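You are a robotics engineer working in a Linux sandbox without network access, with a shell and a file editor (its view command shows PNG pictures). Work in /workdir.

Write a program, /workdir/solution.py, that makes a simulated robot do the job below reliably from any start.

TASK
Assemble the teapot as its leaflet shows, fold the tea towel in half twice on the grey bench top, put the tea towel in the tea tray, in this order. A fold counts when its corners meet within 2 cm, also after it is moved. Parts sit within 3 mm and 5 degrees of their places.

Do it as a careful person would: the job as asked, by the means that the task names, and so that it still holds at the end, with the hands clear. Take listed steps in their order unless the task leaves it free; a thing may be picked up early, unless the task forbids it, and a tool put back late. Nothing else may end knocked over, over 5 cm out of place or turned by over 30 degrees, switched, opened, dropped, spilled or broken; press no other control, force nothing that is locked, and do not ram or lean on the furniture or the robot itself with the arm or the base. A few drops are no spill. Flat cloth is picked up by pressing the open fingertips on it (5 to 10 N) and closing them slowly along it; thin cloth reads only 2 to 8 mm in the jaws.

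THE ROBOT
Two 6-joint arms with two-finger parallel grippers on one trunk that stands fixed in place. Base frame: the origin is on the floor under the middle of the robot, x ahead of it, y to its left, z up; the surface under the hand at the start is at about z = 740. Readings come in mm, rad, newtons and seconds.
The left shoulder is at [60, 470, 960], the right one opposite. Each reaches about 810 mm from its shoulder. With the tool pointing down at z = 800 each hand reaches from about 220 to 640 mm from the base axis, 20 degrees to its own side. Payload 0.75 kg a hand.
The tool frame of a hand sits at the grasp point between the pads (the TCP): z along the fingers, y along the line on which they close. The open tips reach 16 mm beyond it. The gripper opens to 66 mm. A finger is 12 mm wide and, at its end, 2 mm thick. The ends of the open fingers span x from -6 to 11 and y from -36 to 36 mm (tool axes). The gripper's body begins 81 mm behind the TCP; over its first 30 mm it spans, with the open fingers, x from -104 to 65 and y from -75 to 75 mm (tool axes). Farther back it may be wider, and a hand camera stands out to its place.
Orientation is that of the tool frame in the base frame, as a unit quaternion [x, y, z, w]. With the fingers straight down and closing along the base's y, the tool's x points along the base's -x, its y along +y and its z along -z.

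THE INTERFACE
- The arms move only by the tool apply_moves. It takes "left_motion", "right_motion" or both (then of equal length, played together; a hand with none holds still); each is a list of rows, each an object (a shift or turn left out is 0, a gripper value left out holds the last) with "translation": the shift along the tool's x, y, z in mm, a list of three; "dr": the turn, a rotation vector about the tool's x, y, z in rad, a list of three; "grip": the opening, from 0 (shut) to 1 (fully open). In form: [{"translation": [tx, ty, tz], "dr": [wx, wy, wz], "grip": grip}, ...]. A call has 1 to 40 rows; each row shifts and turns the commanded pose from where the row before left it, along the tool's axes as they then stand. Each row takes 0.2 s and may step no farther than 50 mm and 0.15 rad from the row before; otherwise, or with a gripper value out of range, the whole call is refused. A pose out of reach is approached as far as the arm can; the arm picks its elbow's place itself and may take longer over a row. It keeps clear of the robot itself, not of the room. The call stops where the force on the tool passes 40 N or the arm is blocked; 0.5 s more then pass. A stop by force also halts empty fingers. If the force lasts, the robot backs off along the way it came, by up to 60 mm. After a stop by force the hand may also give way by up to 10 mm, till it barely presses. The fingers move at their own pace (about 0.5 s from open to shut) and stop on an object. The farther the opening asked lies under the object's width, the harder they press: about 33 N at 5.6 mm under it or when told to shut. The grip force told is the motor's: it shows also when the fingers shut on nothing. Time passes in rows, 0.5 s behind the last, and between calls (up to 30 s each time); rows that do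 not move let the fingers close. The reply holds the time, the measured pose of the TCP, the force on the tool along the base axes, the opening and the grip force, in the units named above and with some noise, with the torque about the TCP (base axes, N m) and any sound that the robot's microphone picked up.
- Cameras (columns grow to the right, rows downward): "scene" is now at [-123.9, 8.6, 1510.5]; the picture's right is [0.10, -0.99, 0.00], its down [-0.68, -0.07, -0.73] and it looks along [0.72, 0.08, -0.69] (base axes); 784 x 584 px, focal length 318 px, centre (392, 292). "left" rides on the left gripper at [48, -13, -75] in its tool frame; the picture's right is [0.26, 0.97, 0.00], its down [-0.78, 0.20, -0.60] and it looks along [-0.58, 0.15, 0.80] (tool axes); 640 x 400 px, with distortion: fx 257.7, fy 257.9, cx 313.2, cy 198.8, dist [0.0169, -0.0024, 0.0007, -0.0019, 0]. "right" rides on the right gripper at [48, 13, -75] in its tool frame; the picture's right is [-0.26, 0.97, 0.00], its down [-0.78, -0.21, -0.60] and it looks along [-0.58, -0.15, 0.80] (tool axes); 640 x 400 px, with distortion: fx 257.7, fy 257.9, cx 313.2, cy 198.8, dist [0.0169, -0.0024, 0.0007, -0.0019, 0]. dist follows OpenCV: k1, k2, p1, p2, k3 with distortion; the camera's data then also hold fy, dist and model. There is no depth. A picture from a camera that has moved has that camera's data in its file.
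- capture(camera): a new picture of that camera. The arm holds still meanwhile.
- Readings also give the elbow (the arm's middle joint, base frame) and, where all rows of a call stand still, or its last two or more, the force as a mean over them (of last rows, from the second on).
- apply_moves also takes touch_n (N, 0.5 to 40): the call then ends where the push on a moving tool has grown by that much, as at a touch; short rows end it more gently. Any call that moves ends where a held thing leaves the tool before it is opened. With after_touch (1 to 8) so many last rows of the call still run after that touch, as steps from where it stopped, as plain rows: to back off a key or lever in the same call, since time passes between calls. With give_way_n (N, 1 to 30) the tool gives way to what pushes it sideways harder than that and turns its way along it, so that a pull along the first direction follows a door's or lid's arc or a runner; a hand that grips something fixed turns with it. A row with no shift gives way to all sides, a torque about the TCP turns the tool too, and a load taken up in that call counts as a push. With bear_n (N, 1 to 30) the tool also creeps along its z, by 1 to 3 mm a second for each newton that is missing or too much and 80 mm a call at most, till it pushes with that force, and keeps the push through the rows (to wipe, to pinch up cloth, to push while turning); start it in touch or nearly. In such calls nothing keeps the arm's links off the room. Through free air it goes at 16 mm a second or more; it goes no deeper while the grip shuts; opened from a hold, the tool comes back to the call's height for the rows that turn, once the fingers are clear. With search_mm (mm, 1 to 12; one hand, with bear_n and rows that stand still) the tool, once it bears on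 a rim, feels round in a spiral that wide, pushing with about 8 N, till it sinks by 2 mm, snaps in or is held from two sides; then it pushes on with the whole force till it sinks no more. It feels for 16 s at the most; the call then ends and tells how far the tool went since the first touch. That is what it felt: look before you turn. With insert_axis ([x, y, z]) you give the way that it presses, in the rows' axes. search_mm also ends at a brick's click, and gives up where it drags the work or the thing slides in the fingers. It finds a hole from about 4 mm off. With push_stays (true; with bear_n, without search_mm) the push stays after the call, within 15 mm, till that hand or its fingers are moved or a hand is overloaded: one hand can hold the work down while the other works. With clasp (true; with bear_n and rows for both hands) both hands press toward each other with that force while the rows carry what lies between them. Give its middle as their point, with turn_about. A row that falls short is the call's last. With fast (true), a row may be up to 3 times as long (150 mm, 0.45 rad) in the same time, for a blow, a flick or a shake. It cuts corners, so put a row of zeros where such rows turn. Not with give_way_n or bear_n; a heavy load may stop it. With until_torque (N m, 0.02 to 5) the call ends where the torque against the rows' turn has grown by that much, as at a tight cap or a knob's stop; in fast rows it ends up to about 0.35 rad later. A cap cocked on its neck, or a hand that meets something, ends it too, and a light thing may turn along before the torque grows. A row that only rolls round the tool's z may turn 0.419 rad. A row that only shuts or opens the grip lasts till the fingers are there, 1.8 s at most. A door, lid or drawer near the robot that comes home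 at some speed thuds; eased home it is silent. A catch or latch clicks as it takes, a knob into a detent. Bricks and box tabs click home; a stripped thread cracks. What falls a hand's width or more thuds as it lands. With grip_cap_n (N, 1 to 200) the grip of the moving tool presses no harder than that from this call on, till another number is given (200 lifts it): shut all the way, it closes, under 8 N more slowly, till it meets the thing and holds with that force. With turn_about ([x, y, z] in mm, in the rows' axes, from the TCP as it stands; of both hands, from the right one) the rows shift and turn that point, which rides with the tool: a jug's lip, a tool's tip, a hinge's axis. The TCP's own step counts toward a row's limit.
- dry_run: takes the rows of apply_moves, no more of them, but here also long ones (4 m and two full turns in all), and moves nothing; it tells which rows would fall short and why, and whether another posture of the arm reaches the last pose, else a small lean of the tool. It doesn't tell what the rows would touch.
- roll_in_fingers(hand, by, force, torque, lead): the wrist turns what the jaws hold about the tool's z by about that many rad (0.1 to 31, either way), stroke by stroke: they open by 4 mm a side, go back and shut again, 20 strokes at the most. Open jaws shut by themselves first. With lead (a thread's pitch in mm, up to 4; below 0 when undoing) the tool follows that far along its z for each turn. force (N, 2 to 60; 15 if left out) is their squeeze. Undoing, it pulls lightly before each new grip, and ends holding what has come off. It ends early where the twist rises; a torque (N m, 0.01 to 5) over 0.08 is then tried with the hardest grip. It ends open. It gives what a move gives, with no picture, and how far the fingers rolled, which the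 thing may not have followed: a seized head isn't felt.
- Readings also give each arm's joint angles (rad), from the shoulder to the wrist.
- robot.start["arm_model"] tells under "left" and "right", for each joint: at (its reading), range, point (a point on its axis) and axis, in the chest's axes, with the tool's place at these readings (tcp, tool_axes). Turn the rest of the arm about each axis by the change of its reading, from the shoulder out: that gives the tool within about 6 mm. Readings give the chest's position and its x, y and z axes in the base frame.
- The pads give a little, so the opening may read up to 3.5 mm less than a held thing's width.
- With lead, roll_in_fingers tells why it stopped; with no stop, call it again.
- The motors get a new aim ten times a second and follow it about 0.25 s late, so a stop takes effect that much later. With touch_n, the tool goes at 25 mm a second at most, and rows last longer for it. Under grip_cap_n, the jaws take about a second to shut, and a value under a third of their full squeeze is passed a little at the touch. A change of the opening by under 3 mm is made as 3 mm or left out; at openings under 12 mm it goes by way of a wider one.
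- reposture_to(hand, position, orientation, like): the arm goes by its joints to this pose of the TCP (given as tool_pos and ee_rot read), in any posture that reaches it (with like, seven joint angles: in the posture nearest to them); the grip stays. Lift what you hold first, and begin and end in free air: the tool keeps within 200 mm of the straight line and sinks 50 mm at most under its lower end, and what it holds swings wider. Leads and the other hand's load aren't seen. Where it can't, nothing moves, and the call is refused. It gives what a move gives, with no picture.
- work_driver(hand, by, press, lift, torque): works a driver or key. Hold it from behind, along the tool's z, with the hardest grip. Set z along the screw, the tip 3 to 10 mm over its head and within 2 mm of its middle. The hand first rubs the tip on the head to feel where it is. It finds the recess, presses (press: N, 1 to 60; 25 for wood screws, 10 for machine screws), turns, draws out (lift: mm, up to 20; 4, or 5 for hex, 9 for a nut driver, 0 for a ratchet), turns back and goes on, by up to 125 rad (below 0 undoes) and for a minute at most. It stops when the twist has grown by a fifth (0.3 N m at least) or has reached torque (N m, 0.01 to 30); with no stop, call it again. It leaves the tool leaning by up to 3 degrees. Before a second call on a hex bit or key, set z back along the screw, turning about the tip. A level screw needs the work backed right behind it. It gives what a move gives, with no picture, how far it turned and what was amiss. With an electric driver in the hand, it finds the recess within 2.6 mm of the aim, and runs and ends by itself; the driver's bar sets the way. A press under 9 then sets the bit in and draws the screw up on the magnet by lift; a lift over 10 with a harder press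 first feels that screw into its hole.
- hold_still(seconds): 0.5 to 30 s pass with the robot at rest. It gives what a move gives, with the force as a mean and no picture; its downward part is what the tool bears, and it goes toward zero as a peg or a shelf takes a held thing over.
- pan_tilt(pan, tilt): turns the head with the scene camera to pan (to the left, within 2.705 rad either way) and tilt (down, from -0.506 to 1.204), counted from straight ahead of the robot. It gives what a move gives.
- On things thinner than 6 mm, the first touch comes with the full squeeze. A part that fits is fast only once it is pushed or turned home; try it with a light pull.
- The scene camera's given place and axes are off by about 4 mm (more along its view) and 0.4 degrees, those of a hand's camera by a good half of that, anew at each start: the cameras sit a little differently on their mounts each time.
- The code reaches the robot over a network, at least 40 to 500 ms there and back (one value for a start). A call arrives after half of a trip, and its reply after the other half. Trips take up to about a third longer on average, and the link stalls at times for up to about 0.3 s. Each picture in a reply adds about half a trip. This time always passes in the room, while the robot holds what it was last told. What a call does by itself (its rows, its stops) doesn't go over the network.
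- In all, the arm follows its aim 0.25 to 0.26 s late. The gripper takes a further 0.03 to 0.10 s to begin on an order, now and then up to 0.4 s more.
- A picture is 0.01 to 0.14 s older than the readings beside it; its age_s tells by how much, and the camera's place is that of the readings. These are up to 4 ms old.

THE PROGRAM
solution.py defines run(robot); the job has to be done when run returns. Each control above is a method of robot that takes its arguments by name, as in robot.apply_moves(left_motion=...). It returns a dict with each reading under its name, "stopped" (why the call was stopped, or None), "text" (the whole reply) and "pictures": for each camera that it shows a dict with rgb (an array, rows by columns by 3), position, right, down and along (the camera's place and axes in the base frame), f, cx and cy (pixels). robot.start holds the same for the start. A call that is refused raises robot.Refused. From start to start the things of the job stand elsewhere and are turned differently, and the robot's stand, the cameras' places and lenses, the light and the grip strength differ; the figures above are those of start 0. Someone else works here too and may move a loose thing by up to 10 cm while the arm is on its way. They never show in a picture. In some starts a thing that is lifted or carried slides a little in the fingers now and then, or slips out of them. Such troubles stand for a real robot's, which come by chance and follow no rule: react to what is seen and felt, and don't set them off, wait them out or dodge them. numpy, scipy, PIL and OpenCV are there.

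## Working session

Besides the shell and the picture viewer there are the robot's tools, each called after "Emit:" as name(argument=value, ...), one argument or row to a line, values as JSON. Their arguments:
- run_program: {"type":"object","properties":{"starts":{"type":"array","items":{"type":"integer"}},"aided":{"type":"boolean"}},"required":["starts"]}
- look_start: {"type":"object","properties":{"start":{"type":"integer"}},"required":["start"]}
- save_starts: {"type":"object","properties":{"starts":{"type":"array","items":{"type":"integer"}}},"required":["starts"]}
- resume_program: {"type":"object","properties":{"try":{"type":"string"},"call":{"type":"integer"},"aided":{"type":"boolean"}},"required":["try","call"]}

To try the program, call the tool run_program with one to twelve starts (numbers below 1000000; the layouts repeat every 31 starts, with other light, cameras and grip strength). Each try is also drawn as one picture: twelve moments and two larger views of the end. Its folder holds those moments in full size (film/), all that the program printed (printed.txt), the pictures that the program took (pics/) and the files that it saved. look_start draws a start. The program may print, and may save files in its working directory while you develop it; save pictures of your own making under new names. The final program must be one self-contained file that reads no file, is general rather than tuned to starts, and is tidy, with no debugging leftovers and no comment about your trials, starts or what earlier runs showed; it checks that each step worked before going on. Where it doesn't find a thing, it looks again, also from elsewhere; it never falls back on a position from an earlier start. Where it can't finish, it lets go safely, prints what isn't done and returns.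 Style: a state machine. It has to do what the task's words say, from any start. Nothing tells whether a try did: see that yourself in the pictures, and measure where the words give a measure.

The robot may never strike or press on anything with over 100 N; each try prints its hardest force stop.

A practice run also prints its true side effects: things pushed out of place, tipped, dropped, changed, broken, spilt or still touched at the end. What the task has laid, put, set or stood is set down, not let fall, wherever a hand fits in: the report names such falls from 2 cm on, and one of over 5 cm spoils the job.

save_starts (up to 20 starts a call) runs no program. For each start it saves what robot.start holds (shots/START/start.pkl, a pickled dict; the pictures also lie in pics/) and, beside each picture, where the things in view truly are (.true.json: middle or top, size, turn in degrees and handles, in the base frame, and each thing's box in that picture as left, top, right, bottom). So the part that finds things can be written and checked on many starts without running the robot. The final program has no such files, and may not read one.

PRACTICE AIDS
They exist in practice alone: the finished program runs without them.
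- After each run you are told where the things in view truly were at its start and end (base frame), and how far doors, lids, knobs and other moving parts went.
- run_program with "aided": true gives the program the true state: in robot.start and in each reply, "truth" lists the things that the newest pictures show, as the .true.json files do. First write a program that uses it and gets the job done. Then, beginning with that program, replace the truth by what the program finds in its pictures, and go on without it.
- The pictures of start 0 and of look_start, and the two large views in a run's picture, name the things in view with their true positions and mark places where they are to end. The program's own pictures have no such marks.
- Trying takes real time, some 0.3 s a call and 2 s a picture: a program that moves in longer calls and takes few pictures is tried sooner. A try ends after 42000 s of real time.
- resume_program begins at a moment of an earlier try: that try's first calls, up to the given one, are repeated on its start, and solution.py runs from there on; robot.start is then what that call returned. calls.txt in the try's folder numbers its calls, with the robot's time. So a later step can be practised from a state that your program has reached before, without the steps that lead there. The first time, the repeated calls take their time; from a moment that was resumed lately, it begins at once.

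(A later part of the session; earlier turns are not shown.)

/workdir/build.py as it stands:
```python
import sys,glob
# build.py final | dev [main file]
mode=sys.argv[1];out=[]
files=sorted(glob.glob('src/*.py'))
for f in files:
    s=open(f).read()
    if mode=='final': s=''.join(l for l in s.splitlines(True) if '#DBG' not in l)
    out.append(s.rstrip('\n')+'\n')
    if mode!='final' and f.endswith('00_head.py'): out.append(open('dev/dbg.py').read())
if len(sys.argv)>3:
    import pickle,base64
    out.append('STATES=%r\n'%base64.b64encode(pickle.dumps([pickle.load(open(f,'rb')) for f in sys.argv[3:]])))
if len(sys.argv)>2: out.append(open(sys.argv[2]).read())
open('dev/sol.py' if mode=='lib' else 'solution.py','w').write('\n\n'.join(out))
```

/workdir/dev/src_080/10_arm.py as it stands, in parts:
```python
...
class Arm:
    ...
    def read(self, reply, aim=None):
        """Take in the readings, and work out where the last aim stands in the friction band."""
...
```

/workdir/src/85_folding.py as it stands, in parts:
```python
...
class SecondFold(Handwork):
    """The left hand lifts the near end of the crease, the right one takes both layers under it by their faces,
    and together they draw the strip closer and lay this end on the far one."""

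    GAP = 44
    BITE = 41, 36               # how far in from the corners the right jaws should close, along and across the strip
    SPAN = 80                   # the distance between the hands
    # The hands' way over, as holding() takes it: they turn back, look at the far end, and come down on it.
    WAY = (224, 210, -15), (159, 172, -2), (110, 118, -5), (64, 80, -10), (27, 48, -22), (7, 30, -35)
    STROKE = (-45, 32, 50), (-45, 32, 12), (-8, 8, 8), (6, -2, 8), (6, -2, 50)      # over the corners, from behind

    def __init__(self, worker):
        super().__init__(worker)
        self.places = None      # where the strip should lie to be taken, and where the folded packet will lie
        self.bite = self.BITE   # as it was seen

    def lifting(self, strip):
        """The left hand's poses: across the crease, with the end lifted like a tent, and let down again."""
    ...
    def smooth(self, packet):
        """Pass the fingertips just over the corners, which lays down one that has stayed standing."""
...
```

```bash
cd /workdir && python - <<'E'
p='/workdir/src/85_folding.py'
s=open(p).read()
s=s.replace("STROKE = (-45, 32, 50), (-45, 32, 12), (-8, 8, 8), (6, -2, 8), (6, -2, 50)      # over the corners, from behind","STROKE = (-45, 24, 50), (-45, 24, 12), (8, 4, 9), (8, 4, 50)    # the way of smooth(), counted from the corners")
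open(p,'w').write(s)
E
cat src/75_assembly.py; cat dev/off.py
```

```text
# ---------------------------------------------------------------- assembling the teapot

class Assembly:
    """Puts the teapot together on its base, part by part."""

    def __init__(self, worker):
        self.worker, self.bench = worker, worker.bench
        self.built = [BASE]
        self.part = DISH            # the part in hand, or about to be taken
        self.arm = None             # the arm that handles it
        self.axes = None            # the tool's axes for taking it and for putting it down
        self.seen = None            # the last sighting of it from close by
        self.hold = None            # its foot and axes in the tool frame
        self.goal = None            # where it is to stand, unless that is its seat
        self.mouth = None           # the middle of its seat, as seen in one picture with the part

    @property
    def builder(self):
        return min(self.worker.arms, key=lambda arm: length(arm.shoulder - self.bench.feet[BASE]))

    @property
    def seat(self):
        fit = FITS[self.part]
        # The play in the seat is used to keep the stack over the middle of the base.
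        socket, base = self.bench.feet[fit.socket if fit.socket in self.built else BASE], self.bench.feet[BASE]
        off = at_height(socket - base, 0)
        return at_height(socket - off * min(1.1 / (length(off) + 1e-6), 1), base[2] + fit.seat)

    @property
    def landmark(self):
        """The part by which the stack is best recognised."""
        return [part for part in self.built if part.radius > 40][-1]

    def sighting(self, view, part, reach, screens=None):
        poses = self.bench.poses
        return Sighting(view, part, poses[part], {**poses, **(screens or {})}).search(reach)

    def shift_stack(self, foot):
        shift = at_height(foot - self.bench.feet[self.landmark], 0)
        self.bench.feet.update({part: self.bench.feet[part] + shift for part in self.built})

    def look_for(self, scene, part):
        """The part as the scene camera shows it: near its last place, or else anywhere on the bench."""
        seen = self.sighting(scene, part, 3).refine()
        if seen.merit < GOOD_MATCH:
            seen = self.bench.scan(scene, part, self.bench.feet[part][2] if part in self.built else BENCH)
        dbg("around", part.name, seen.merit, seen.foot, seen.tilt / DEG, bearing(seen.axes[:, 2]) / DEG, dbg_true(part))  #DBG
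        if seen.merit < GOOD_MATCH:
            raise StepFailed(f"the {part.name} is not to be seen")
        return seen

    def find_stack(self, scene):
        foot = self.look_for(scene, self.landmark).foot
        if length(foot - self.bench.feet[self.landmark]) > 7:
            self.shift_stack(foot)
        self.bench.handle = handle_bearing(scene, self.bench.feet[TEAPOT])

    def find_standing(self, scene, part):
        seen = self.look_for(scene, part)
        if part is self.part and length(seen.foot - self.seat) < 20:
            self.bench.note(part, self.seat, UPRIGHT)
        else:
            seen = Sighting(scene, part, (self.bench.on_top(seen.foot), UPRIGHT)).search(3).refine()
            self.bench.note(part, seen.foot, seen.axes)

    def find_fallen(self, scene):
        """Find the strainer, the one part that is tall enough to tip over and roll away."""
        spot = self.bench.find_stray(scene, self.worker.first_scene, STRAINER)
        seen = likeliest(scene, STRAINER, [(pose, 1) for pose in fallen_poses(spot, 24)], 5, 40, self.bench.poses)
        dbg("fallen", seen.merit, seen.foot, seen.tilt / DEG, bearing(seen.axes[:, 2]) / DEG, dbg_true(STRAINER))  #DBG
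        if seen.merit < FAIR_MATCH:
            raise StepFailed("the strainer is not to be seen")
        self.bench.note(STRAINER, seen.foot, seen.axes)

    def look_around(self, scene):
        """Find the loose parts and the stack anew."""
        for part in PARTS[len(self.built):]:
            if part is not STRAINER:
                self.find_standing(scene, part)
        self.find_stack(scene)
        if STRAINER not in self.built:
            try:
                self.find_standing(scene, STRAINER)
            except StepFailed:
                self.find_fallen(scene)

    def check_complete(self, scene):
        self.find_stack(scene)
        if length(self.look_for(scene, LID).foot - self.bench.feet[LID]) > 12:
            raise StepFailed("the lid is not on the teapot")

    def holds(self, arm, start, end, onto):
        """The cost and the tool axes at both ends for taking the part from one place to another."""
        part, bench = self.part, self.bench
        around, beside = bench.obstacles(part, *(onto if start[2] > BENCH + 4 else [])), bench.obstacles(part, *onto)
        best = np.inf, None, None
        for lean in LEANS:
            if 2 * lean / DEG > best[0]:
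                break
            across = bench.handle + np.array([90, -90]) * DEG if part is TEAPOT else None
            cost, pick = best_hold(arm, part, start, lean, around, across)
            if pick is not None:
                # With handle and spout in line with the robot, the teapot leaves most room beside it.
                favourite = -arm.sign * 90 * DEG if part is TEAPOT else None
                more, place = best_hold(arm, part, end, lean, beside, favourite=favourite)
                if cost + more < best[0]:
                    best = cost + more, pick, place
        return best

    def hemmed_in(self, part):
        """Whether the teapot, once it stands on the warmer, would leave the hand little room at this part."""
        foot, base = self.bench.feet[part], self.bench.feet[BASE]
        teapot = [base + FITS[TEAPOT].seat * UP + surface(TEAPOT, handle) for handle in (0, np.pi)]
        obstacles = np.concatenate([self.bench.obstacles(part, TEAPOT), *teapot])
        return length(foot - base) < 220 and all(best_hold(self.builder, part, foot, lean, obstacles)[0] > 35
                                                 for lean in LEANS)

    def handy_spots(self):
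        """Free spots for the part, those that suit the builder first."""
        spots = [spot for spot in self.bench.open_spots(80, self.part)
                 if abs(spot[1]) < 250 and length(spot - self.bench.feet[BASE]) > 230]
        return sorted(spots, key=lambda spot: abs(length((spot - self.builder.shoulder)[:2]) - 520) + 0.1 * spot[0])

    def plan(self):
        """Choose the part, the arm and the hold: straight to the seat, or else to a spot that suits the builder."""
        due = PARTS[len(self.built)]
        self.part = next(filter(self.hemmed_in, (STRAINER, LID)), due) if due is TEAPOT else due
        if self.part in self.bench.fallen:
            return self.plan_righting()
        self.arm, self.goal, foot, cost = self.builder, None, self.bench.feet[self.part], np.inf
        if self.part is due:
            cost, *self.axes = self.holds(self.arm, foot, self.seat, self.built)
            if cost < 100 or length(foot - self.seat) < 20 and cost < np.inf:
                return
        giver = min(self.worker.arms, key=lambda arm: length(arm.shoulder - foot))
        for spot in self.handy_spots():
            first, *axes = self.holds(giver, foot, spot, [])
            if first < cost and self.holds(self.builder, spot, self.seat, self.built)[0] < min(cost, 120):
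                self.arm, self.goal, self.axes = giver, spot, axes
                return
        if cost == np.inf:
            raise StepFailed(f"no hand can take the {self.part.name} to its place")

    def plan_righting(self):
        """Choose a hold on the fallen strainer that leans toward its foot, so that a turn of the wrist stands it up.

        Where there is none, the strainer is first laid down on a better spot.
        """
        pose, obstacles, holds = self.bench.poses[STRAINER], self.bench.obstacles(STRAINER), []
        for arm, way, lean, roll in product(self.worker.arms, (1, -1), np.arange(-45, 61, 5) * DEG,
                                            np.arange(-40, 41, 20) * DEG):
            pick = rot(roll * pose[1][:, 2]) @ tool_axes(bearing(-way * pose[1][:, 2]), way * lean)
            cost = hold_cost(arm, STRAINER, collar_grasp(pose, pick), obstacles) + 100 * (lean < 0)
            if cost < np.inf:
                holds.append((cost + (abs(lean - FALLEN / 2) + abs(roll)) / DEG, arm, pick, way, lean))
        holds.sort(key=lambda hold: hold[0])
        for (_, arm, pick, way, lean), spot in product(holds, self.handy_spots()[:25]):
            turn = np.clip(lean + 45 * DEG, 60 * DEG, FALLEN) if lean >= 0 else 0
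            for aside in (0, 30, -30, 60, -60, 90, -90) if turn or way > 0 else (135, -135, 105, -105, 75, -75):
                place = tool_axes(bearing(spot - arm.shoulder) + aside * DEG, way * (lean - turn))
                landing = on_edge(spot, place @ pick.T @ pose[1])
                if hold_cost(arm, STRAINER, collar_grasp(landing, place), obstacles) < 20:
                    self.arm, self.goal, self.axes = arm, spot, [pick, place]
                    return
        raise StepFailed("no hand can stand the strainer up")

    def unseated_poses(self):
        """The ways in which the part may rest on the rim of its seat: level, or with one side sunk in."""
        depth = min(FITS[self.part].depth, 9)
        angle = depth / (2 * self.part.section[1, 0])
        return [(self.seat + depth * UP, UPRIGHT),
                *((self.seat + depth / 2 * UP, rot(angle * direction(k * 45 * DEG))) for k in range(8))]

    def find_part(self, reach):
        """The part as the hand's camera sees it, where it should be."""
        (foot, axes), view = self.bench.poses[self.part], self.worker.hand_view(self.arm)
        middle, guesses = foot + self.part.height / 2 * axes[:, 2], [((foot, UPRIGHT), 1)]
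        if self.part in self.bench.fallen:
            spot = self.bench.on_top(middle)
            guesses = [(pose, 1) for pose in ((spot, UPRIGHT), *fallen_poses(spot, 60))]
        elif length((foot - self.seat)[:2]) < 20:
            guesses = [((self.seat, UPRIGHT), 1)] + [(pose, 0.9) for pose in self.unseated_poses()]
        seen = likeliest(view, self.part, guesses, reach, 25, self.bench.poses)
        dbg("seen", self.part.name, seen.merit, seen.foot, seen.tilt / DEG, bearing(seen.axes[:, 2]) / DEG, dbg_true(self.part))  #DBG
        if seen.merit < (FAIR_MATCH if length(seen.middle - middle) < 8 else GOOD_MATCH):
            raise StepFailed(f"the {self.part.name} is not where it was")
        self.bench.note(self.part, seen.foot, seen.axes)
        self.seen = seen

    def holding(self):
        return self.hold is not None and self.arm.opening > max(FITS[self.part].width - 6, 1.0)

    def over_seat(self):
        """Whether the hand is where a part that left it would have dropped onto its seat."""
        point, axes = self.arm.pose
        return self.hold is not None and length((point + axes @ self.hold[0] - self.seat)[:2]) < 15

    def check_hold(self, slides=(2.5, 5, 8), swings=(-6, 6, -13, 13)):
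        """See that the part is in the fingers, and how far it has slid or swung in them."""
        if not self.holding():
            raise StepFailed(f"the {self.part.name} is not in the fingers")
        view = self.worker.hand_view(self.arm)
        seen, axes = as_held(view, self.part, self.hold, slides, swings), view.tool[1]
        dbg("hold", self.part.name, self.arm.opening, seen.merit, seen.foot, seen.tilt / DEG, (seen.foot - view.tool[0]) @ axes - self.hold[0], dbg_true(self.part))  #DBG
        if seen.merit > FAIR_MATCH:
            self.hold = (seen.foot - view.tool[0]) @ axes, axes.T @ seen.axes
        return seen

    def approach(self):
        """Look at the part from close by; returns whether it lies the way that the hold was planned for."""
        worker, arm, part = self.worker, self.arm, self.part
        dbg("plan", part.name, arm.side, self.goal, [(round(bearing(-a[:, 0]) / DEG), round(np.arcsin(-a[2, 0]) / DEG)) for a in self.axes])  #DBG
        worker.park(*(other for other in worker.arms if other is not arm))
        worker.grip([arm], MAX_OPENING, grip_cap_n=FITS[part].squeeze)
        pose = self.bench.poses[part]
        worker.travel(arm, vantage(self.grasp(pose)))
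        self.find_part(30)
        return length(self.seen.axes[:, 2] - pose[1][:, 2]) < (8 if part in self.bench.fallen else 30) * DEG

    def grasp(self, pose):
        """The hand's pose on the part in this pose. The fingertips stay above the rim of the seat."""
        fit, (foot, axes) = FITS[self.part], pose
        if self.part in self.bench.fallen:
            return collar_grasp(pose, self.axes[0])
        if length((foot - self.seat)[:2]) < 20:
            foot = at_height(foot, max(foot[2], self.seat[2] + fit.depth + 1.5 - fit.tips))
        return grasp_pose(self.arm, self.part, foot + fit.tips * (axes[:, 2] - UP), self.axes[0])

    def pick(self):
        worker, arm, seen, fit = self.worker, self.arm, self.seen, FITS[self.part]
        grasp = self.grasp((seen.foot, seen.axes))
        worker.grip([arm], fit.gap)
        clear = raised(grasp, self.part.height - fit.tips + 5)
        worker.move(arm, raised(clear, 18), raised(clear, 8), step=12)
        worker.settle(arm, clear, 1.5, 4)
        worker.settle(arm, grasp, 1.2, 4)
        worker.grip([arm], *np.linspace(fit.gap, fit.width, 4)[1:], 0, grip_cap_n=fit.squeeze)
        point, axes = arm.pose
        foot, axis = (seen.foot - point) @ axes, seen.axes[:, 2] @ axes
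        squared = rot(np.cross(axis, unit(axis * [1, 0, 1])))   # The jaws centre the part and square it up.
        self.hold = np.array([foot[0], -arm.sign * fit.aside, foot[2]]), squared @ axes.T @ seen.axes
        worker.shift(arm, (14 + fit.depth * (seen.foot[2] > BENCH + 4)) * UP, step=6)
        self.check_hold()

    def holding_at(self, foot):
        """The pose that has the held part upright on this point; the fallen strainer rocks upright by itself."""
        axes = self.axes[1]
        if self.part in self.bench.fallen:
            foot = on_edge(foot, axes @ self.hold[1])[0]
        else:
            axes = rot(np.cross(axes @ self.hold[1][:, 2], UP)) @ axes
        return foot - axes @ self.hold[0], axes

    def carry_to(self, pose):
        load = self.hold[0] + surface(self.part, self.bench.handle) @ self.hold[1].T
        self.worker.travel(self.arm, pose, self.part, load, step=20)

    def carry(self):
        """Take the part over its seat, and see on the way whether the stack still stands where it did."""
        arm, fit = self.arm, FITS[self.part]
        above = raised(self.holding_at(self.seat), fit.depth + 20)
        back, aside = unit(at_height(above[1][:, 0], 0)), above[1][:, 1]
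        obstacles = self.bench.obstacles(self.part)
        shifts = [30 * back + 30 * UP, 150 * back, 110 * aside + 40 * UP, -110 * aside + 40 * UP, 200 * back + 80 * UP]
        for shift in shifts[self.part is TEAPOT:]:
            pose = above[0] + shift, above[1]
            if arm.reaches(pose) and room(arm, pose, arm.opening, obstacles) > 15:
                self.carry_to(pose)
                held = self.check_hold()
                seen = self.sighting(held.view, self.landmark, 30, {self.part: (held.foot, held.axes)}).refine()
                dbg("stack?", seen.merit, seen.share, seen.foot - self.bench.feet[self.landmark])  #DBG
                if seen.merit > 0.35:
                    if length(seen.foot - self.bench.feet[self.landmark]) > 3.5 or fit.socket is BASE:
                        self.shift_stack(seen.foot)
                    self.mouth = at_height(seen.foot, self.seat[2])
                    self.carry_to(raised(self.holding_at(self.seat), fit.depth + 20))
                    return
        raise StepFailed(f"the {self.landmark.name} is not where it was")

    def release(self, foot):
        worker, arm, fit = self.worker, self.arm, FITS[self.part]
        with suppress(StepFailed):      # Fingers that open against the rim of the seat are already off the part.
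            worker.grip([arm], fit.width + 4, min(fit.width + 14, MAX_OPENING))
        self.bench.note(self.part, foot, arm.pose[1] @ self.hold[1])
        self.hold = None
        if self.part is TEAPOT:
            self.bench.handle += bearing(self.axes[1][:, 0]) - bearing(self.axes[0][:, 0])
        point, axes = arm.pose
        worker.shift(arm, 25 * UP, step=6)
        worker.grip([arm], MAX_OPENING)
        worker.move(arm, vantage((point + fit.aside * (0.5 * UP - arm.sign * axes[:, 1]), axes)))

    def set_down(self):
        """Stand the part on the spot from which it is to be taken anew."""
        self.carry_to(raised(self.holding_at(self.goal), 18))
        self.check_hold()
        with suppress(StepFailed):      # A stop this low means that the part already rests on something.
            self.worker.move(self.arm, self.holding_at(self.goal), step=4)
        self.release(self.goal)

    def put_back(self):
        """Stand the held part on the free spot that is nearest to where it came from."""
        bench, lean = self.bench, np.arcsin(-self.axes[1][2, 0])
        headings = [bearing(-self.axes[0][:, 0])] if self.part is TEAPOT else None
        spots = bench.open_spots(self.part.radius + 40, self.part)
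        for spot in sorted(spots, key=lambda spot: length(spot - bench.feet[self.part])):
            axes = best_hold(self.arm, self.part, spot, lean, bench.obstacles(self.part), headings)[1]
            if axes is not None:
                self.goal, self.axes[1] = spot, axes
                return self.set_down()
        raise StepFailed(f"there is no spot to put the {self.part.name} down")

    def enter(self, foot, height, radius):
        """Lower the part to a height over this point; if it rests on the rim, circle until it finds the mouth.

        Returns how much too high it has stayed.
        """
        worker, arm = self.worker, self.arm
        point, axes = inside = raised(self.holding_at(foot), height)
        worker.settle(arm, raised(inside, FITS[self.part].depth + 3 - height), 1.0, 5)
        worker.move(arm, inside, step=2)
        dbg("lowered", arm.pose[0] - point, height, arm.force)  #DBG
        if arm.pose[0][2] > point[2] + 2:
            worker.follow({arm: [(point + radius * min(4 - 4 * t, 1) * direction(6 * np.pi * t), axes)
                                 for t in np.linspace(0, 1, 22)]})
            dbg("circled", arm.pose[0] - point, arm.force)  #DBG
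        return arm.pose[0][2] - point[2]

    def insert(self, radius):
        """Lower the part into its seat as far as the fingers may follow; returns whether it was let go there."""
        worker, arm, fit = self.worker, self.arm, FITS[self.part]
        self.check_hold(swings=())      # The rim below could be taken for the foot of a part that has swung.
        home, cocked = self.holding_at(self.seat), False
        lowest = max(self.seat[2] + fit.depth + 0.5 - tips_of(home)[2] + 6 * abs(home[1][2, 0]), 0)
        if self.part is STRAINER:
            # The teapot's mouth has no lead-in, and where the foot catches on it the strainer swings in the fingers.
            excess = self.enter(self.mouth, fit.depth - 7, radius)
            cocked = self.check_hold((), np.outer((-1, 1), np.arange(3, 22, 3)).ravel()).tilt > 5 * DEG
            entered = excess < 2.5 and not cocked
            if entered:
                worker.settle(arm, raised(home, fit.depth - 18), 4, 4)
                worker.settle(arm, raised(home, lowest), 4, 5)
        else:
            entered = self.enter(self.seat, lowest, radius) < (2.5 if radius < 2 else 14 - lowest)
        if entered:
            self.release(self.seat)
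        else:
            worker.move(arm, raised(home, fit.depth + 20), step=4)
        if cocked:
            raise StepFailed("the strainer has swung in the fingers")
        return entered

    def check_seat(self):
        """Whether the part was seen to sit level in its seat; if so, it counts as built."""
        part, seen = self.part, self.seen
        if length(seen.foot - self.seat) > 20:
            return False
        if self.landmark is BASE:
            base = self.sighting(seen.view, BASE, 8).refine()
            if base.merit > GOOD_MATCH:
                self.shift_stack(base.foot)
        dbg("SEATED", part.name, seen.merit, seen.foot - self.seat, seen.tilt / DEG, dbg_true(part), dbg_true(FITS[part].socket))  #DBG
        if seen.tilt > 2.5 * DEG or abs(seen.foot[2] - self.seat[2]) > 2 or length(seen.foot - self.seat) > 5:
            return False
        self.bench.feet[part] = at_height(seen.foot, self.seat[2])
        self.built.append(part)
        return True
import sys,re,numpy as np
np.set_printoptions(precision=1,suppress=True,linewidth=200)
N=['candle dish','tealight','warmer ring','teapot','strainer','lid'];A=[];B=[];M=[]
for d in sys.argv[1:]:
    T={};S={};m={}
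    for l in open(d+'/log.txt'):
        k=re.search(r'SEATED (\D+?) \S+ \[(.*?)\].*?TRUE (\[.*?\]).*TRUE (\[.*?\])',l)
        if k: T[k[1]]=np.array(eval(k[3]))[:2];S[k[1]]=np.array(eval(k[4]))[:2];m[k[1]]=np.array(k[2].split(),float)[:2]
    if len(T)<6: continue
    a=np.array([T[n]-S['candle dish' if i<2 else 'warmer ring'] for i,n in enumerate(N)])
    if np.abs(a).max()>8: continue
    A.append(a);B.append([T[n]-S[n] for n in N]);M.append([m[n] for n in N])
    if np.linalg.norm(a,axis=1).max()>2.5: print(d,a.ravel())
A,B,M=map(np.array,(A,B,M));print(len(A))
for i,n in enumerate(N): print(n.ljust(12),'base',A[:,i].mean(0),A[:,i].std(0),np.linalg.norm(A[:,i],axis=1).max().round(1),'socket',B[:,i].mean(0),B[:,i].std(0),np.linalg.norm(B[:,i],axis=1).max().round(1),'seen',M[:,i].mean(0),M[:,i].std(0))
```

```bash
cd /workdir && sed -n 1,110p src/30_parts.py
```

```text
# ---------------------------------------------------------------- the teapot's parts

class Part:
    """A round part, given by its section (radius, height) and recognised by outline and colour.

    creases: corners of the section that show as lines even where they are no silhouette.
    patches: circles (radius, height) on it, each with its colour against the bench.
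    """

    def __init__(self, name, section, creases, patches):
        self.name, self.creases, self.patches = name, creases, patches
        self.section = np.array(section, float)
        self.radius, self.height = self.section.max(0)
        solid = np.zeros((420, 280), np.uint8)
        cv2.fillPoly(solid, [np.rint((self.section + [0, 2]) * 4).astype(np.int32)], 1)
        self.solid = cv2.erode(solid, np.ones((3, 3))) > 0

    def hides(self, points, eye):
        """Which of the points the part hides from the eye, all in its own frame."""
        rays = unit(eye - points)
        first = np.maximum(((UP * self.height / 2 - points) * rays).sum(1) - 70, 1.2)
        spots = points[:, None] + rays[:, None] * (first[:, None] + np.arange(140))[..., None]
        return self.solid[np.clip(spots[..., 2] * 4 + 8.5, 0, 419).astype(int),
                          np.minimum(length(spots[..., :2]) * 4 + 0.5, 279).astype(int)].any(1)

    def outline(self, eye, step):
        """Points on the lines that show from the eye, and points just ahead of them on those lines."""
        far = length(eye[:2]) + 1e-6
        sides = np.roll(self.section, -1, 0) - self.section
        found = []
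        for index, (r, z) in enumerate(self.section):
            (dr0, dz0), (dr, dz) = sides[index - 1], sides[index]
            if r == 0:
                continue
            angles = np.linspace(-np.pi, np.pi, int(2 * np.pi * r / step) + 4, endpoint=False)
            below, above = [b * (far * np.cos(angles) - r) > a * (eye[2] - z) for a, b in ((dr0, dz0), (dr, dz))]
            shown = (below != above) & (dr0 * dz > dz0 * dr) | below & above & (index in self.creases)
            found += [[(r, z, angle), (r, z, angle + 0.01)] for angle in angles[shown]]
            cosine = (r + dr / dz * (eye[2] - z)) / far if dz > 0 else 1
            count = int(np.hypot(dr, dz) / step + 0.5) if abs(cosine) < 0.95 else 0
            found += [[(r + dr * t, z + dz * t, sign * np.arccos(cosine)) for t in np.add(k, (0.5, 0.6)) / count]
                      for k in range(count) for sign in (1, -1)]
        r, z, angle = np.array(found).T
        points, ahead = np.stack([r * np.cos(angle + bearing(eye)), r * np.sin(angle + bearing(eye)), z], -1)
        shown = ~self.hides(points, eye)
        return points[shown], ahead[shown]

    def swatches(self, eye):
        """Visible points on the patches, and their colours."""
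        circle = np.array([direction(angle) for angle in np.arange(12) * 30 * DEG])
        points = np.concatenate([r * circle + z * UP for r, z, _ in self.patches])
        colours = np.repeat([colour for _, _, colour in self.patches], len(circle), axis=0)
        shown = ~self.hides(points, eye)
        return points[shown], colours[shown]


BLACK, WHITE, GREEN, CREAM = (-0.87, 0.02, 0.0), (0.38, 0.02, 0.04), (-0.83, -0.22, 0.19), (0.19, 0.07, 0.26)
STEEL = -0.35, np.nan, -0.01    # It mirrors the towel, so its redness tells nothing.
BASE = Part("warmer base",
            [(0, 0), (59.9, 0), (59.9, 4.5), (58.4, 6), (45, 6), (45, 11.5), (43.5, 13), (41, 13), (41, 6), (28, 6),
             (28, 11), (26, 11), (24.6, 9.5), (24.6, 6), (0, 6)],
            [6, 7, 10, 11], [(55, 6, BLACK), (34, 6, BLACK)])
DISH = Part("candle dish", [(0, 0), (23.9, 0), (23.9, 13), (21.1, 13), (19.6, 11.5), (19.6, 4), (0, 4)],
            [2, 4, 5], [(22.5, 13, GREEN), (12, 4, GREEN)])
TEALIGHT = Part("tealight", [(0, 0), (19, 0), (18.5, 16), (0, 16)], [2], [(11, 16, WHITE)])
RING = Part("warmer ring", [(45.6, 1.5), (47, 0), (48.9, 0), (48.9, 45), (47.1, 45), (45.6, 43.5)],
            [3, 5], [(49, 22, STEEL), (45.5, 30, STEEL)])
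TEAPOT = Part("teapot",
              [(0, 0), (45, 0), (45, 6), (51.4, 6), (60.3, 22.9), (61.4, 39.5), (60.8, 50.6), (53.2, 67.5),
               (40, 75.4), (28.9, 80.2), (28.9, 92), (25.9, 92), (25.9, 78.2), (50, 50), (40, 10), (0, 10)],
              [9], [(47, 71.5, CREAM), (57, 60, CREAM)])
STRAINER = Part("strainer",
                [(0, 0), (24.4, 0), (24.4, 55.7), (29, 55.7), (29, 66), (28, 67), (22.4, 67), (21, 65.5), (21, 3),
                 (0, 3)],
                [4, 7], [(24.4, 25, STEEL), (21, 50, BLACK), (29, 61, STEEL)])
LID = Part("lid",
           [(0, 0), (19, 0), (19, 8), (29.8, 8), (29.8, 10), (25.7, 14), (8.7, 14), (8.7, 28.6), (5.4, 32), (0, 32)],
           [6], [(20, 14, CREAM), (4, 32, GREEN)])
PARTS = [BASE, DISH, TEALIGHT, RING, TEAPOT, STRAINER, LID]
UPRIGHT = np.eye(3)
FALLEN = 85.3 * DEG     # the strainer's tilt when it lies on its side
GOOD_MATCH, FAIR_MATCH = 0.42, 0.27


class Sighting:
    """A part's pose as one picture shows it. screens holds the poses of parts that may hide it."""

    def __init__(self, view, part, pose, screens=None):
        self.view, self.part, self.screens = view, part, screens or {}
        self.eye, self.camera_axes = view.eye, view.axes
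        self.foot, self.axes = pose
        self.merit = self.share = 0.0

    @property
    def distance(self):
        return length(self.view.eye - self.foot)

    @property
    def middle(self):
        return self.foot + self.axes[:, 2] * self.part.height / 2

    @property
    def tilt(self):
        return np.arccos(min(self.axes[2, 2], 1))

    def unscreened(self, points):
        shown = np.ones(len(points), bool)
        for part, (foot, axes) in self.screens.items():
            if part is not self.part:
                shown &= ~part.hides((points - foot) @ axes, (self.view.eye - foot) @ axes)
```

```bash
cd /workdir && cat src/60_grasp.py && python dev/off.py runs/07[5-9]_* runs/085_* 2>&1 | tail -20; python dev/off.py runs/07[89]_* runs/085_* 2>&1 | tail -20
```

```text
# ---------------------------------------------------------------- holding the parts

# tips: height of the fingertips' lower corners on the part; aside: their distance from its axis;
# width: what they close on; gap: their opening beforehand; squeeze: their force in N;
# seat: height of its foot in the finished teapot; depth: how far it sinks in there; socket: the part that takes it.
Fit = namedtuple("Fit", "tips aside width gap squeeze seat depth socket")
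FITS = {DISH: Fit(2.0, 0, 48.0, 64, 25, 6.0, 5, BASE),
        TEALIGHT: Fit(4.0, 0, 38.0, 54, 20, 10.0, 9, DISH),
        RING: Fit(27.0, 47.3, 3.4, 26, 25, 6.0, 7, BASE),
        TEAPOT: Fit(81.0, 0, 57.8, 66, 200, 45.0, 6, RING),
        STRAINER: Fit(53.0, 0, 58.0, 66, 20, 82.0, 55, TEAPOT),
        LID: Fit(16.0, 0, 17.4, 40, 20, 141.0, 8, STRAINER)}
LEANS = np.array([*range(0, 51, 5), 53, 56, 59, 62]) * DEG


def grasp_pose(arm, part, foot, axes):
    fit = FITS[part]
    return tips_at(foot + (fit.tips + 6 * abs(axes[2, 0])) * UP + arm.sign * fit.aside * axes[:, 1], axes)


def collar_grasp(pose, axes):
    """The hand's pose with its jaws round the collar of the strainer, whichever way that lies."""
    return tips_at(pose[0] + 61 * pose[1][:, 2] + 9 * axes[:, 2], axes)


def on_edge(spot, axes):
    """The pose of the tilted strainer with the edge of its foot on a spot."""
    return spot + STRAINER.section[1, 0] * length(axes[:2, 2]) * UP, axes


def vantage(pose):
    """The pose from which the hand's camera sees well what the hand would hold at the given pose."""
    point, axes = pose
    return point + at_height(-45 * axes[:, 2], 50) + 20 * unit(at_height(axes[:, 0], 0)), axes


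def hold_cost(arm, part, pose, obstacles):
    """How awkward it is to hold a part in this pose; infinite if it will not do."""
    poses = pose, vantage(pose), raised(pose, FITS[part].depth + 20)
    body, fingers = (pose[0][2] - BENCH + (boxes * pose[1][2]).min(1).sum(1).min()
                     for boxes in (BODY_BOXES, hand_boxes(FITS[part].gap)))
    if body < 5 or fingers < -2 or not all(arm.reaches(each, margin=0.5) for each in poses):
        return np.inf
    gap = min(room(arm, each, FITS[part].gap, obstacles) for each in poses[:2])
    return 3 * max(20 - gap, 0) + 60 * (not all(map(arm.reaches, poses))) if gap > 4 else np.inf


def best_hold(arm, part, foot, lean, obstacles, headings=None, favourite=None):
    """The cost of the handiest hold on an upright part at a place, and its tool axes."""
    straight = bearing(foot - arm.shoulder) if favourite is None else favourite
    best = np.inf, None
    for heading in straight + np.arange(-135, 136, 15) * DEG if headings is None else headings:
        pose = grasp_pose(arm, part, foot, tool_axes(heading, lean))
        cost = (abs(lean) + 0.2 * abs(wrap(heading - straight))) / DEG + hold_cost(arm, part, pose, obstacles)
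        if cost < best[0]:
            best = cost, pose[1]
    return best
runs/076_start277 [ 0.  1.  1.  1. -1.  0. -2.  2. -1.  1. -1.  1.]
runs/078_start299 [ 0.  0.  0.  0. -1. -1. -2.  1. -3.  1. -3.  1.]
runs/078_start301 [-1.  1. -1.  1. -1.  0.  0.  0. -1.  1. -2.  2.]
runs/079_start321 [ 1.  0.  0.  0. -1.  0. -2.  2.  0.  2.  0.  3.]
48
candle dish  base [-0.1  0.1] [0.7 0.5] 1.4 socket [-0.1  0.1] [0.7 0.5] 1.4 seen [-0.2 -0.1] [0.5 0.6]
tealight     base [-0.2  0.2] [0.8 0.7] 2.2 socket [-0.   0.1] [0.6 0.5] 1.4 seen [0.1 0.1] [0.6 0.6]
warmer ring  base [-0.3  0.1] [0.9 0.6] 2.2 socket [-0.3  0.1] [0.9 0.6] 2.2 seen [-0.1 -0.1] [0.9 0.8]
teapot       base [-0.7  0.3] [0.9 0.8] 2.8 socket [-0.3  0.2] [0.7 0.7] 2.0 seen [-0.1  0.1] [0.7 0.7]
strainer     base [-0.5  0.5] [0.9 0.8] 3.2 socket [-0.3  0.1] [0.6 0.6] 1.4 seen [-0.1 -0.1] [0.5 0.6]
lid          base [-0.2  0.5] [1.1 0.9] 3.2 socket [0.1 0.1] [0.7 0.7] 1.4 seen [0.3 0.2] [0.8 0.6]
runs/078_start299 [ 0.  0.  0.  0. -1. -1. -2.  1. -3.  1. -3.  1.]
runs/078_start301 [-1.  1. -1.  1. -1.  0.  0.  0. -1.  1. -2.  2.]
runs/079_start321 [ 1.  0.  0.  0. -1.  0. -2.  2.  0.  2.  0.  3.]
26
candle dish  base [0.  0.1] [0.6 0.5] 1.4 socket [0.  0.1] [0.6 0.5] 1.4 seen [-0.1 -0.1] [0.5 0.6]
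tealight     base [-0.   0.3] [0.8 0.7] 2.2 socket [0.  0.2] [0.6 0.6] 1.4 seen [0.1 0.1] [0.6 0.6]
warmer ring  base [-0.2  0.1] [0.9 0.7] 2.2 socket [-0.2  0.1] [0.9 0.7] 2.2 seen [-0.  -0.2] [0.9 0.9]
teapot       base [-0.7  0.4] [0.9 0.7] 2.8 socket [-0.3  0.2] [0.7 0.7] 1.4 seen [-0.   0.2] [0.6 0.5]
strainer     base [-0.6  0.5] [1.  0.7] 3.2 socket [-0.3  0. ] [0.7 0.5] 1.4 seen [-0.1 -0.1] [0.6 0.4]
lid          base [-0.2  0.5] [1.  0.9] 3.2 socket [0.2 0.1] [0.6 0.6] 1.4 seen [0.2 0.1] [0.8 0.6]
```

```bash
cd /workdir && python build.py final && python dev/lint.py; awk 'length>120' solution.py; grep -c DBG solution.py; grep -n "dbg" solution.py; md5sum solution.py; wc -l solution.py; cp solution.py dev/final_088.py; diff dev/final_080.py solution.py
```

```text
undefined set()
once []
attrs set()
0
db6ea163ec6fc4868d358d3a42784f2d  solution.py
2175 solution.py
1821a1822
>     STROKE = (-45, 24, 50), (-45, 24, 12), (8, 4, 9), (8, 4, 50)    # the way of smooth(), counted from the corners
1945a1947
>         self.smooth(packet)
1946a1949,1957
> 
>     def smooth(self, packet):
>         """Pass the fingertips just over the corners, which lays down one that has stayed standing."""
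>         arm, axes = self.worker.right, tool_axes(packet.angle + np.pi / 2, 20 * DEG, -15 * DEG)
>         poses = [pressing(packet.corner(1, -1) + rot_z(packet.angle) @ point, axes)
>                  for point in self.STROKE]
>         if leeway(arm, poses, 0, self.bench.obstacles()) > 6:
>             self.worker.grip([arm], 0)
>             self.worker.move(arm, *poses, step=7)
```

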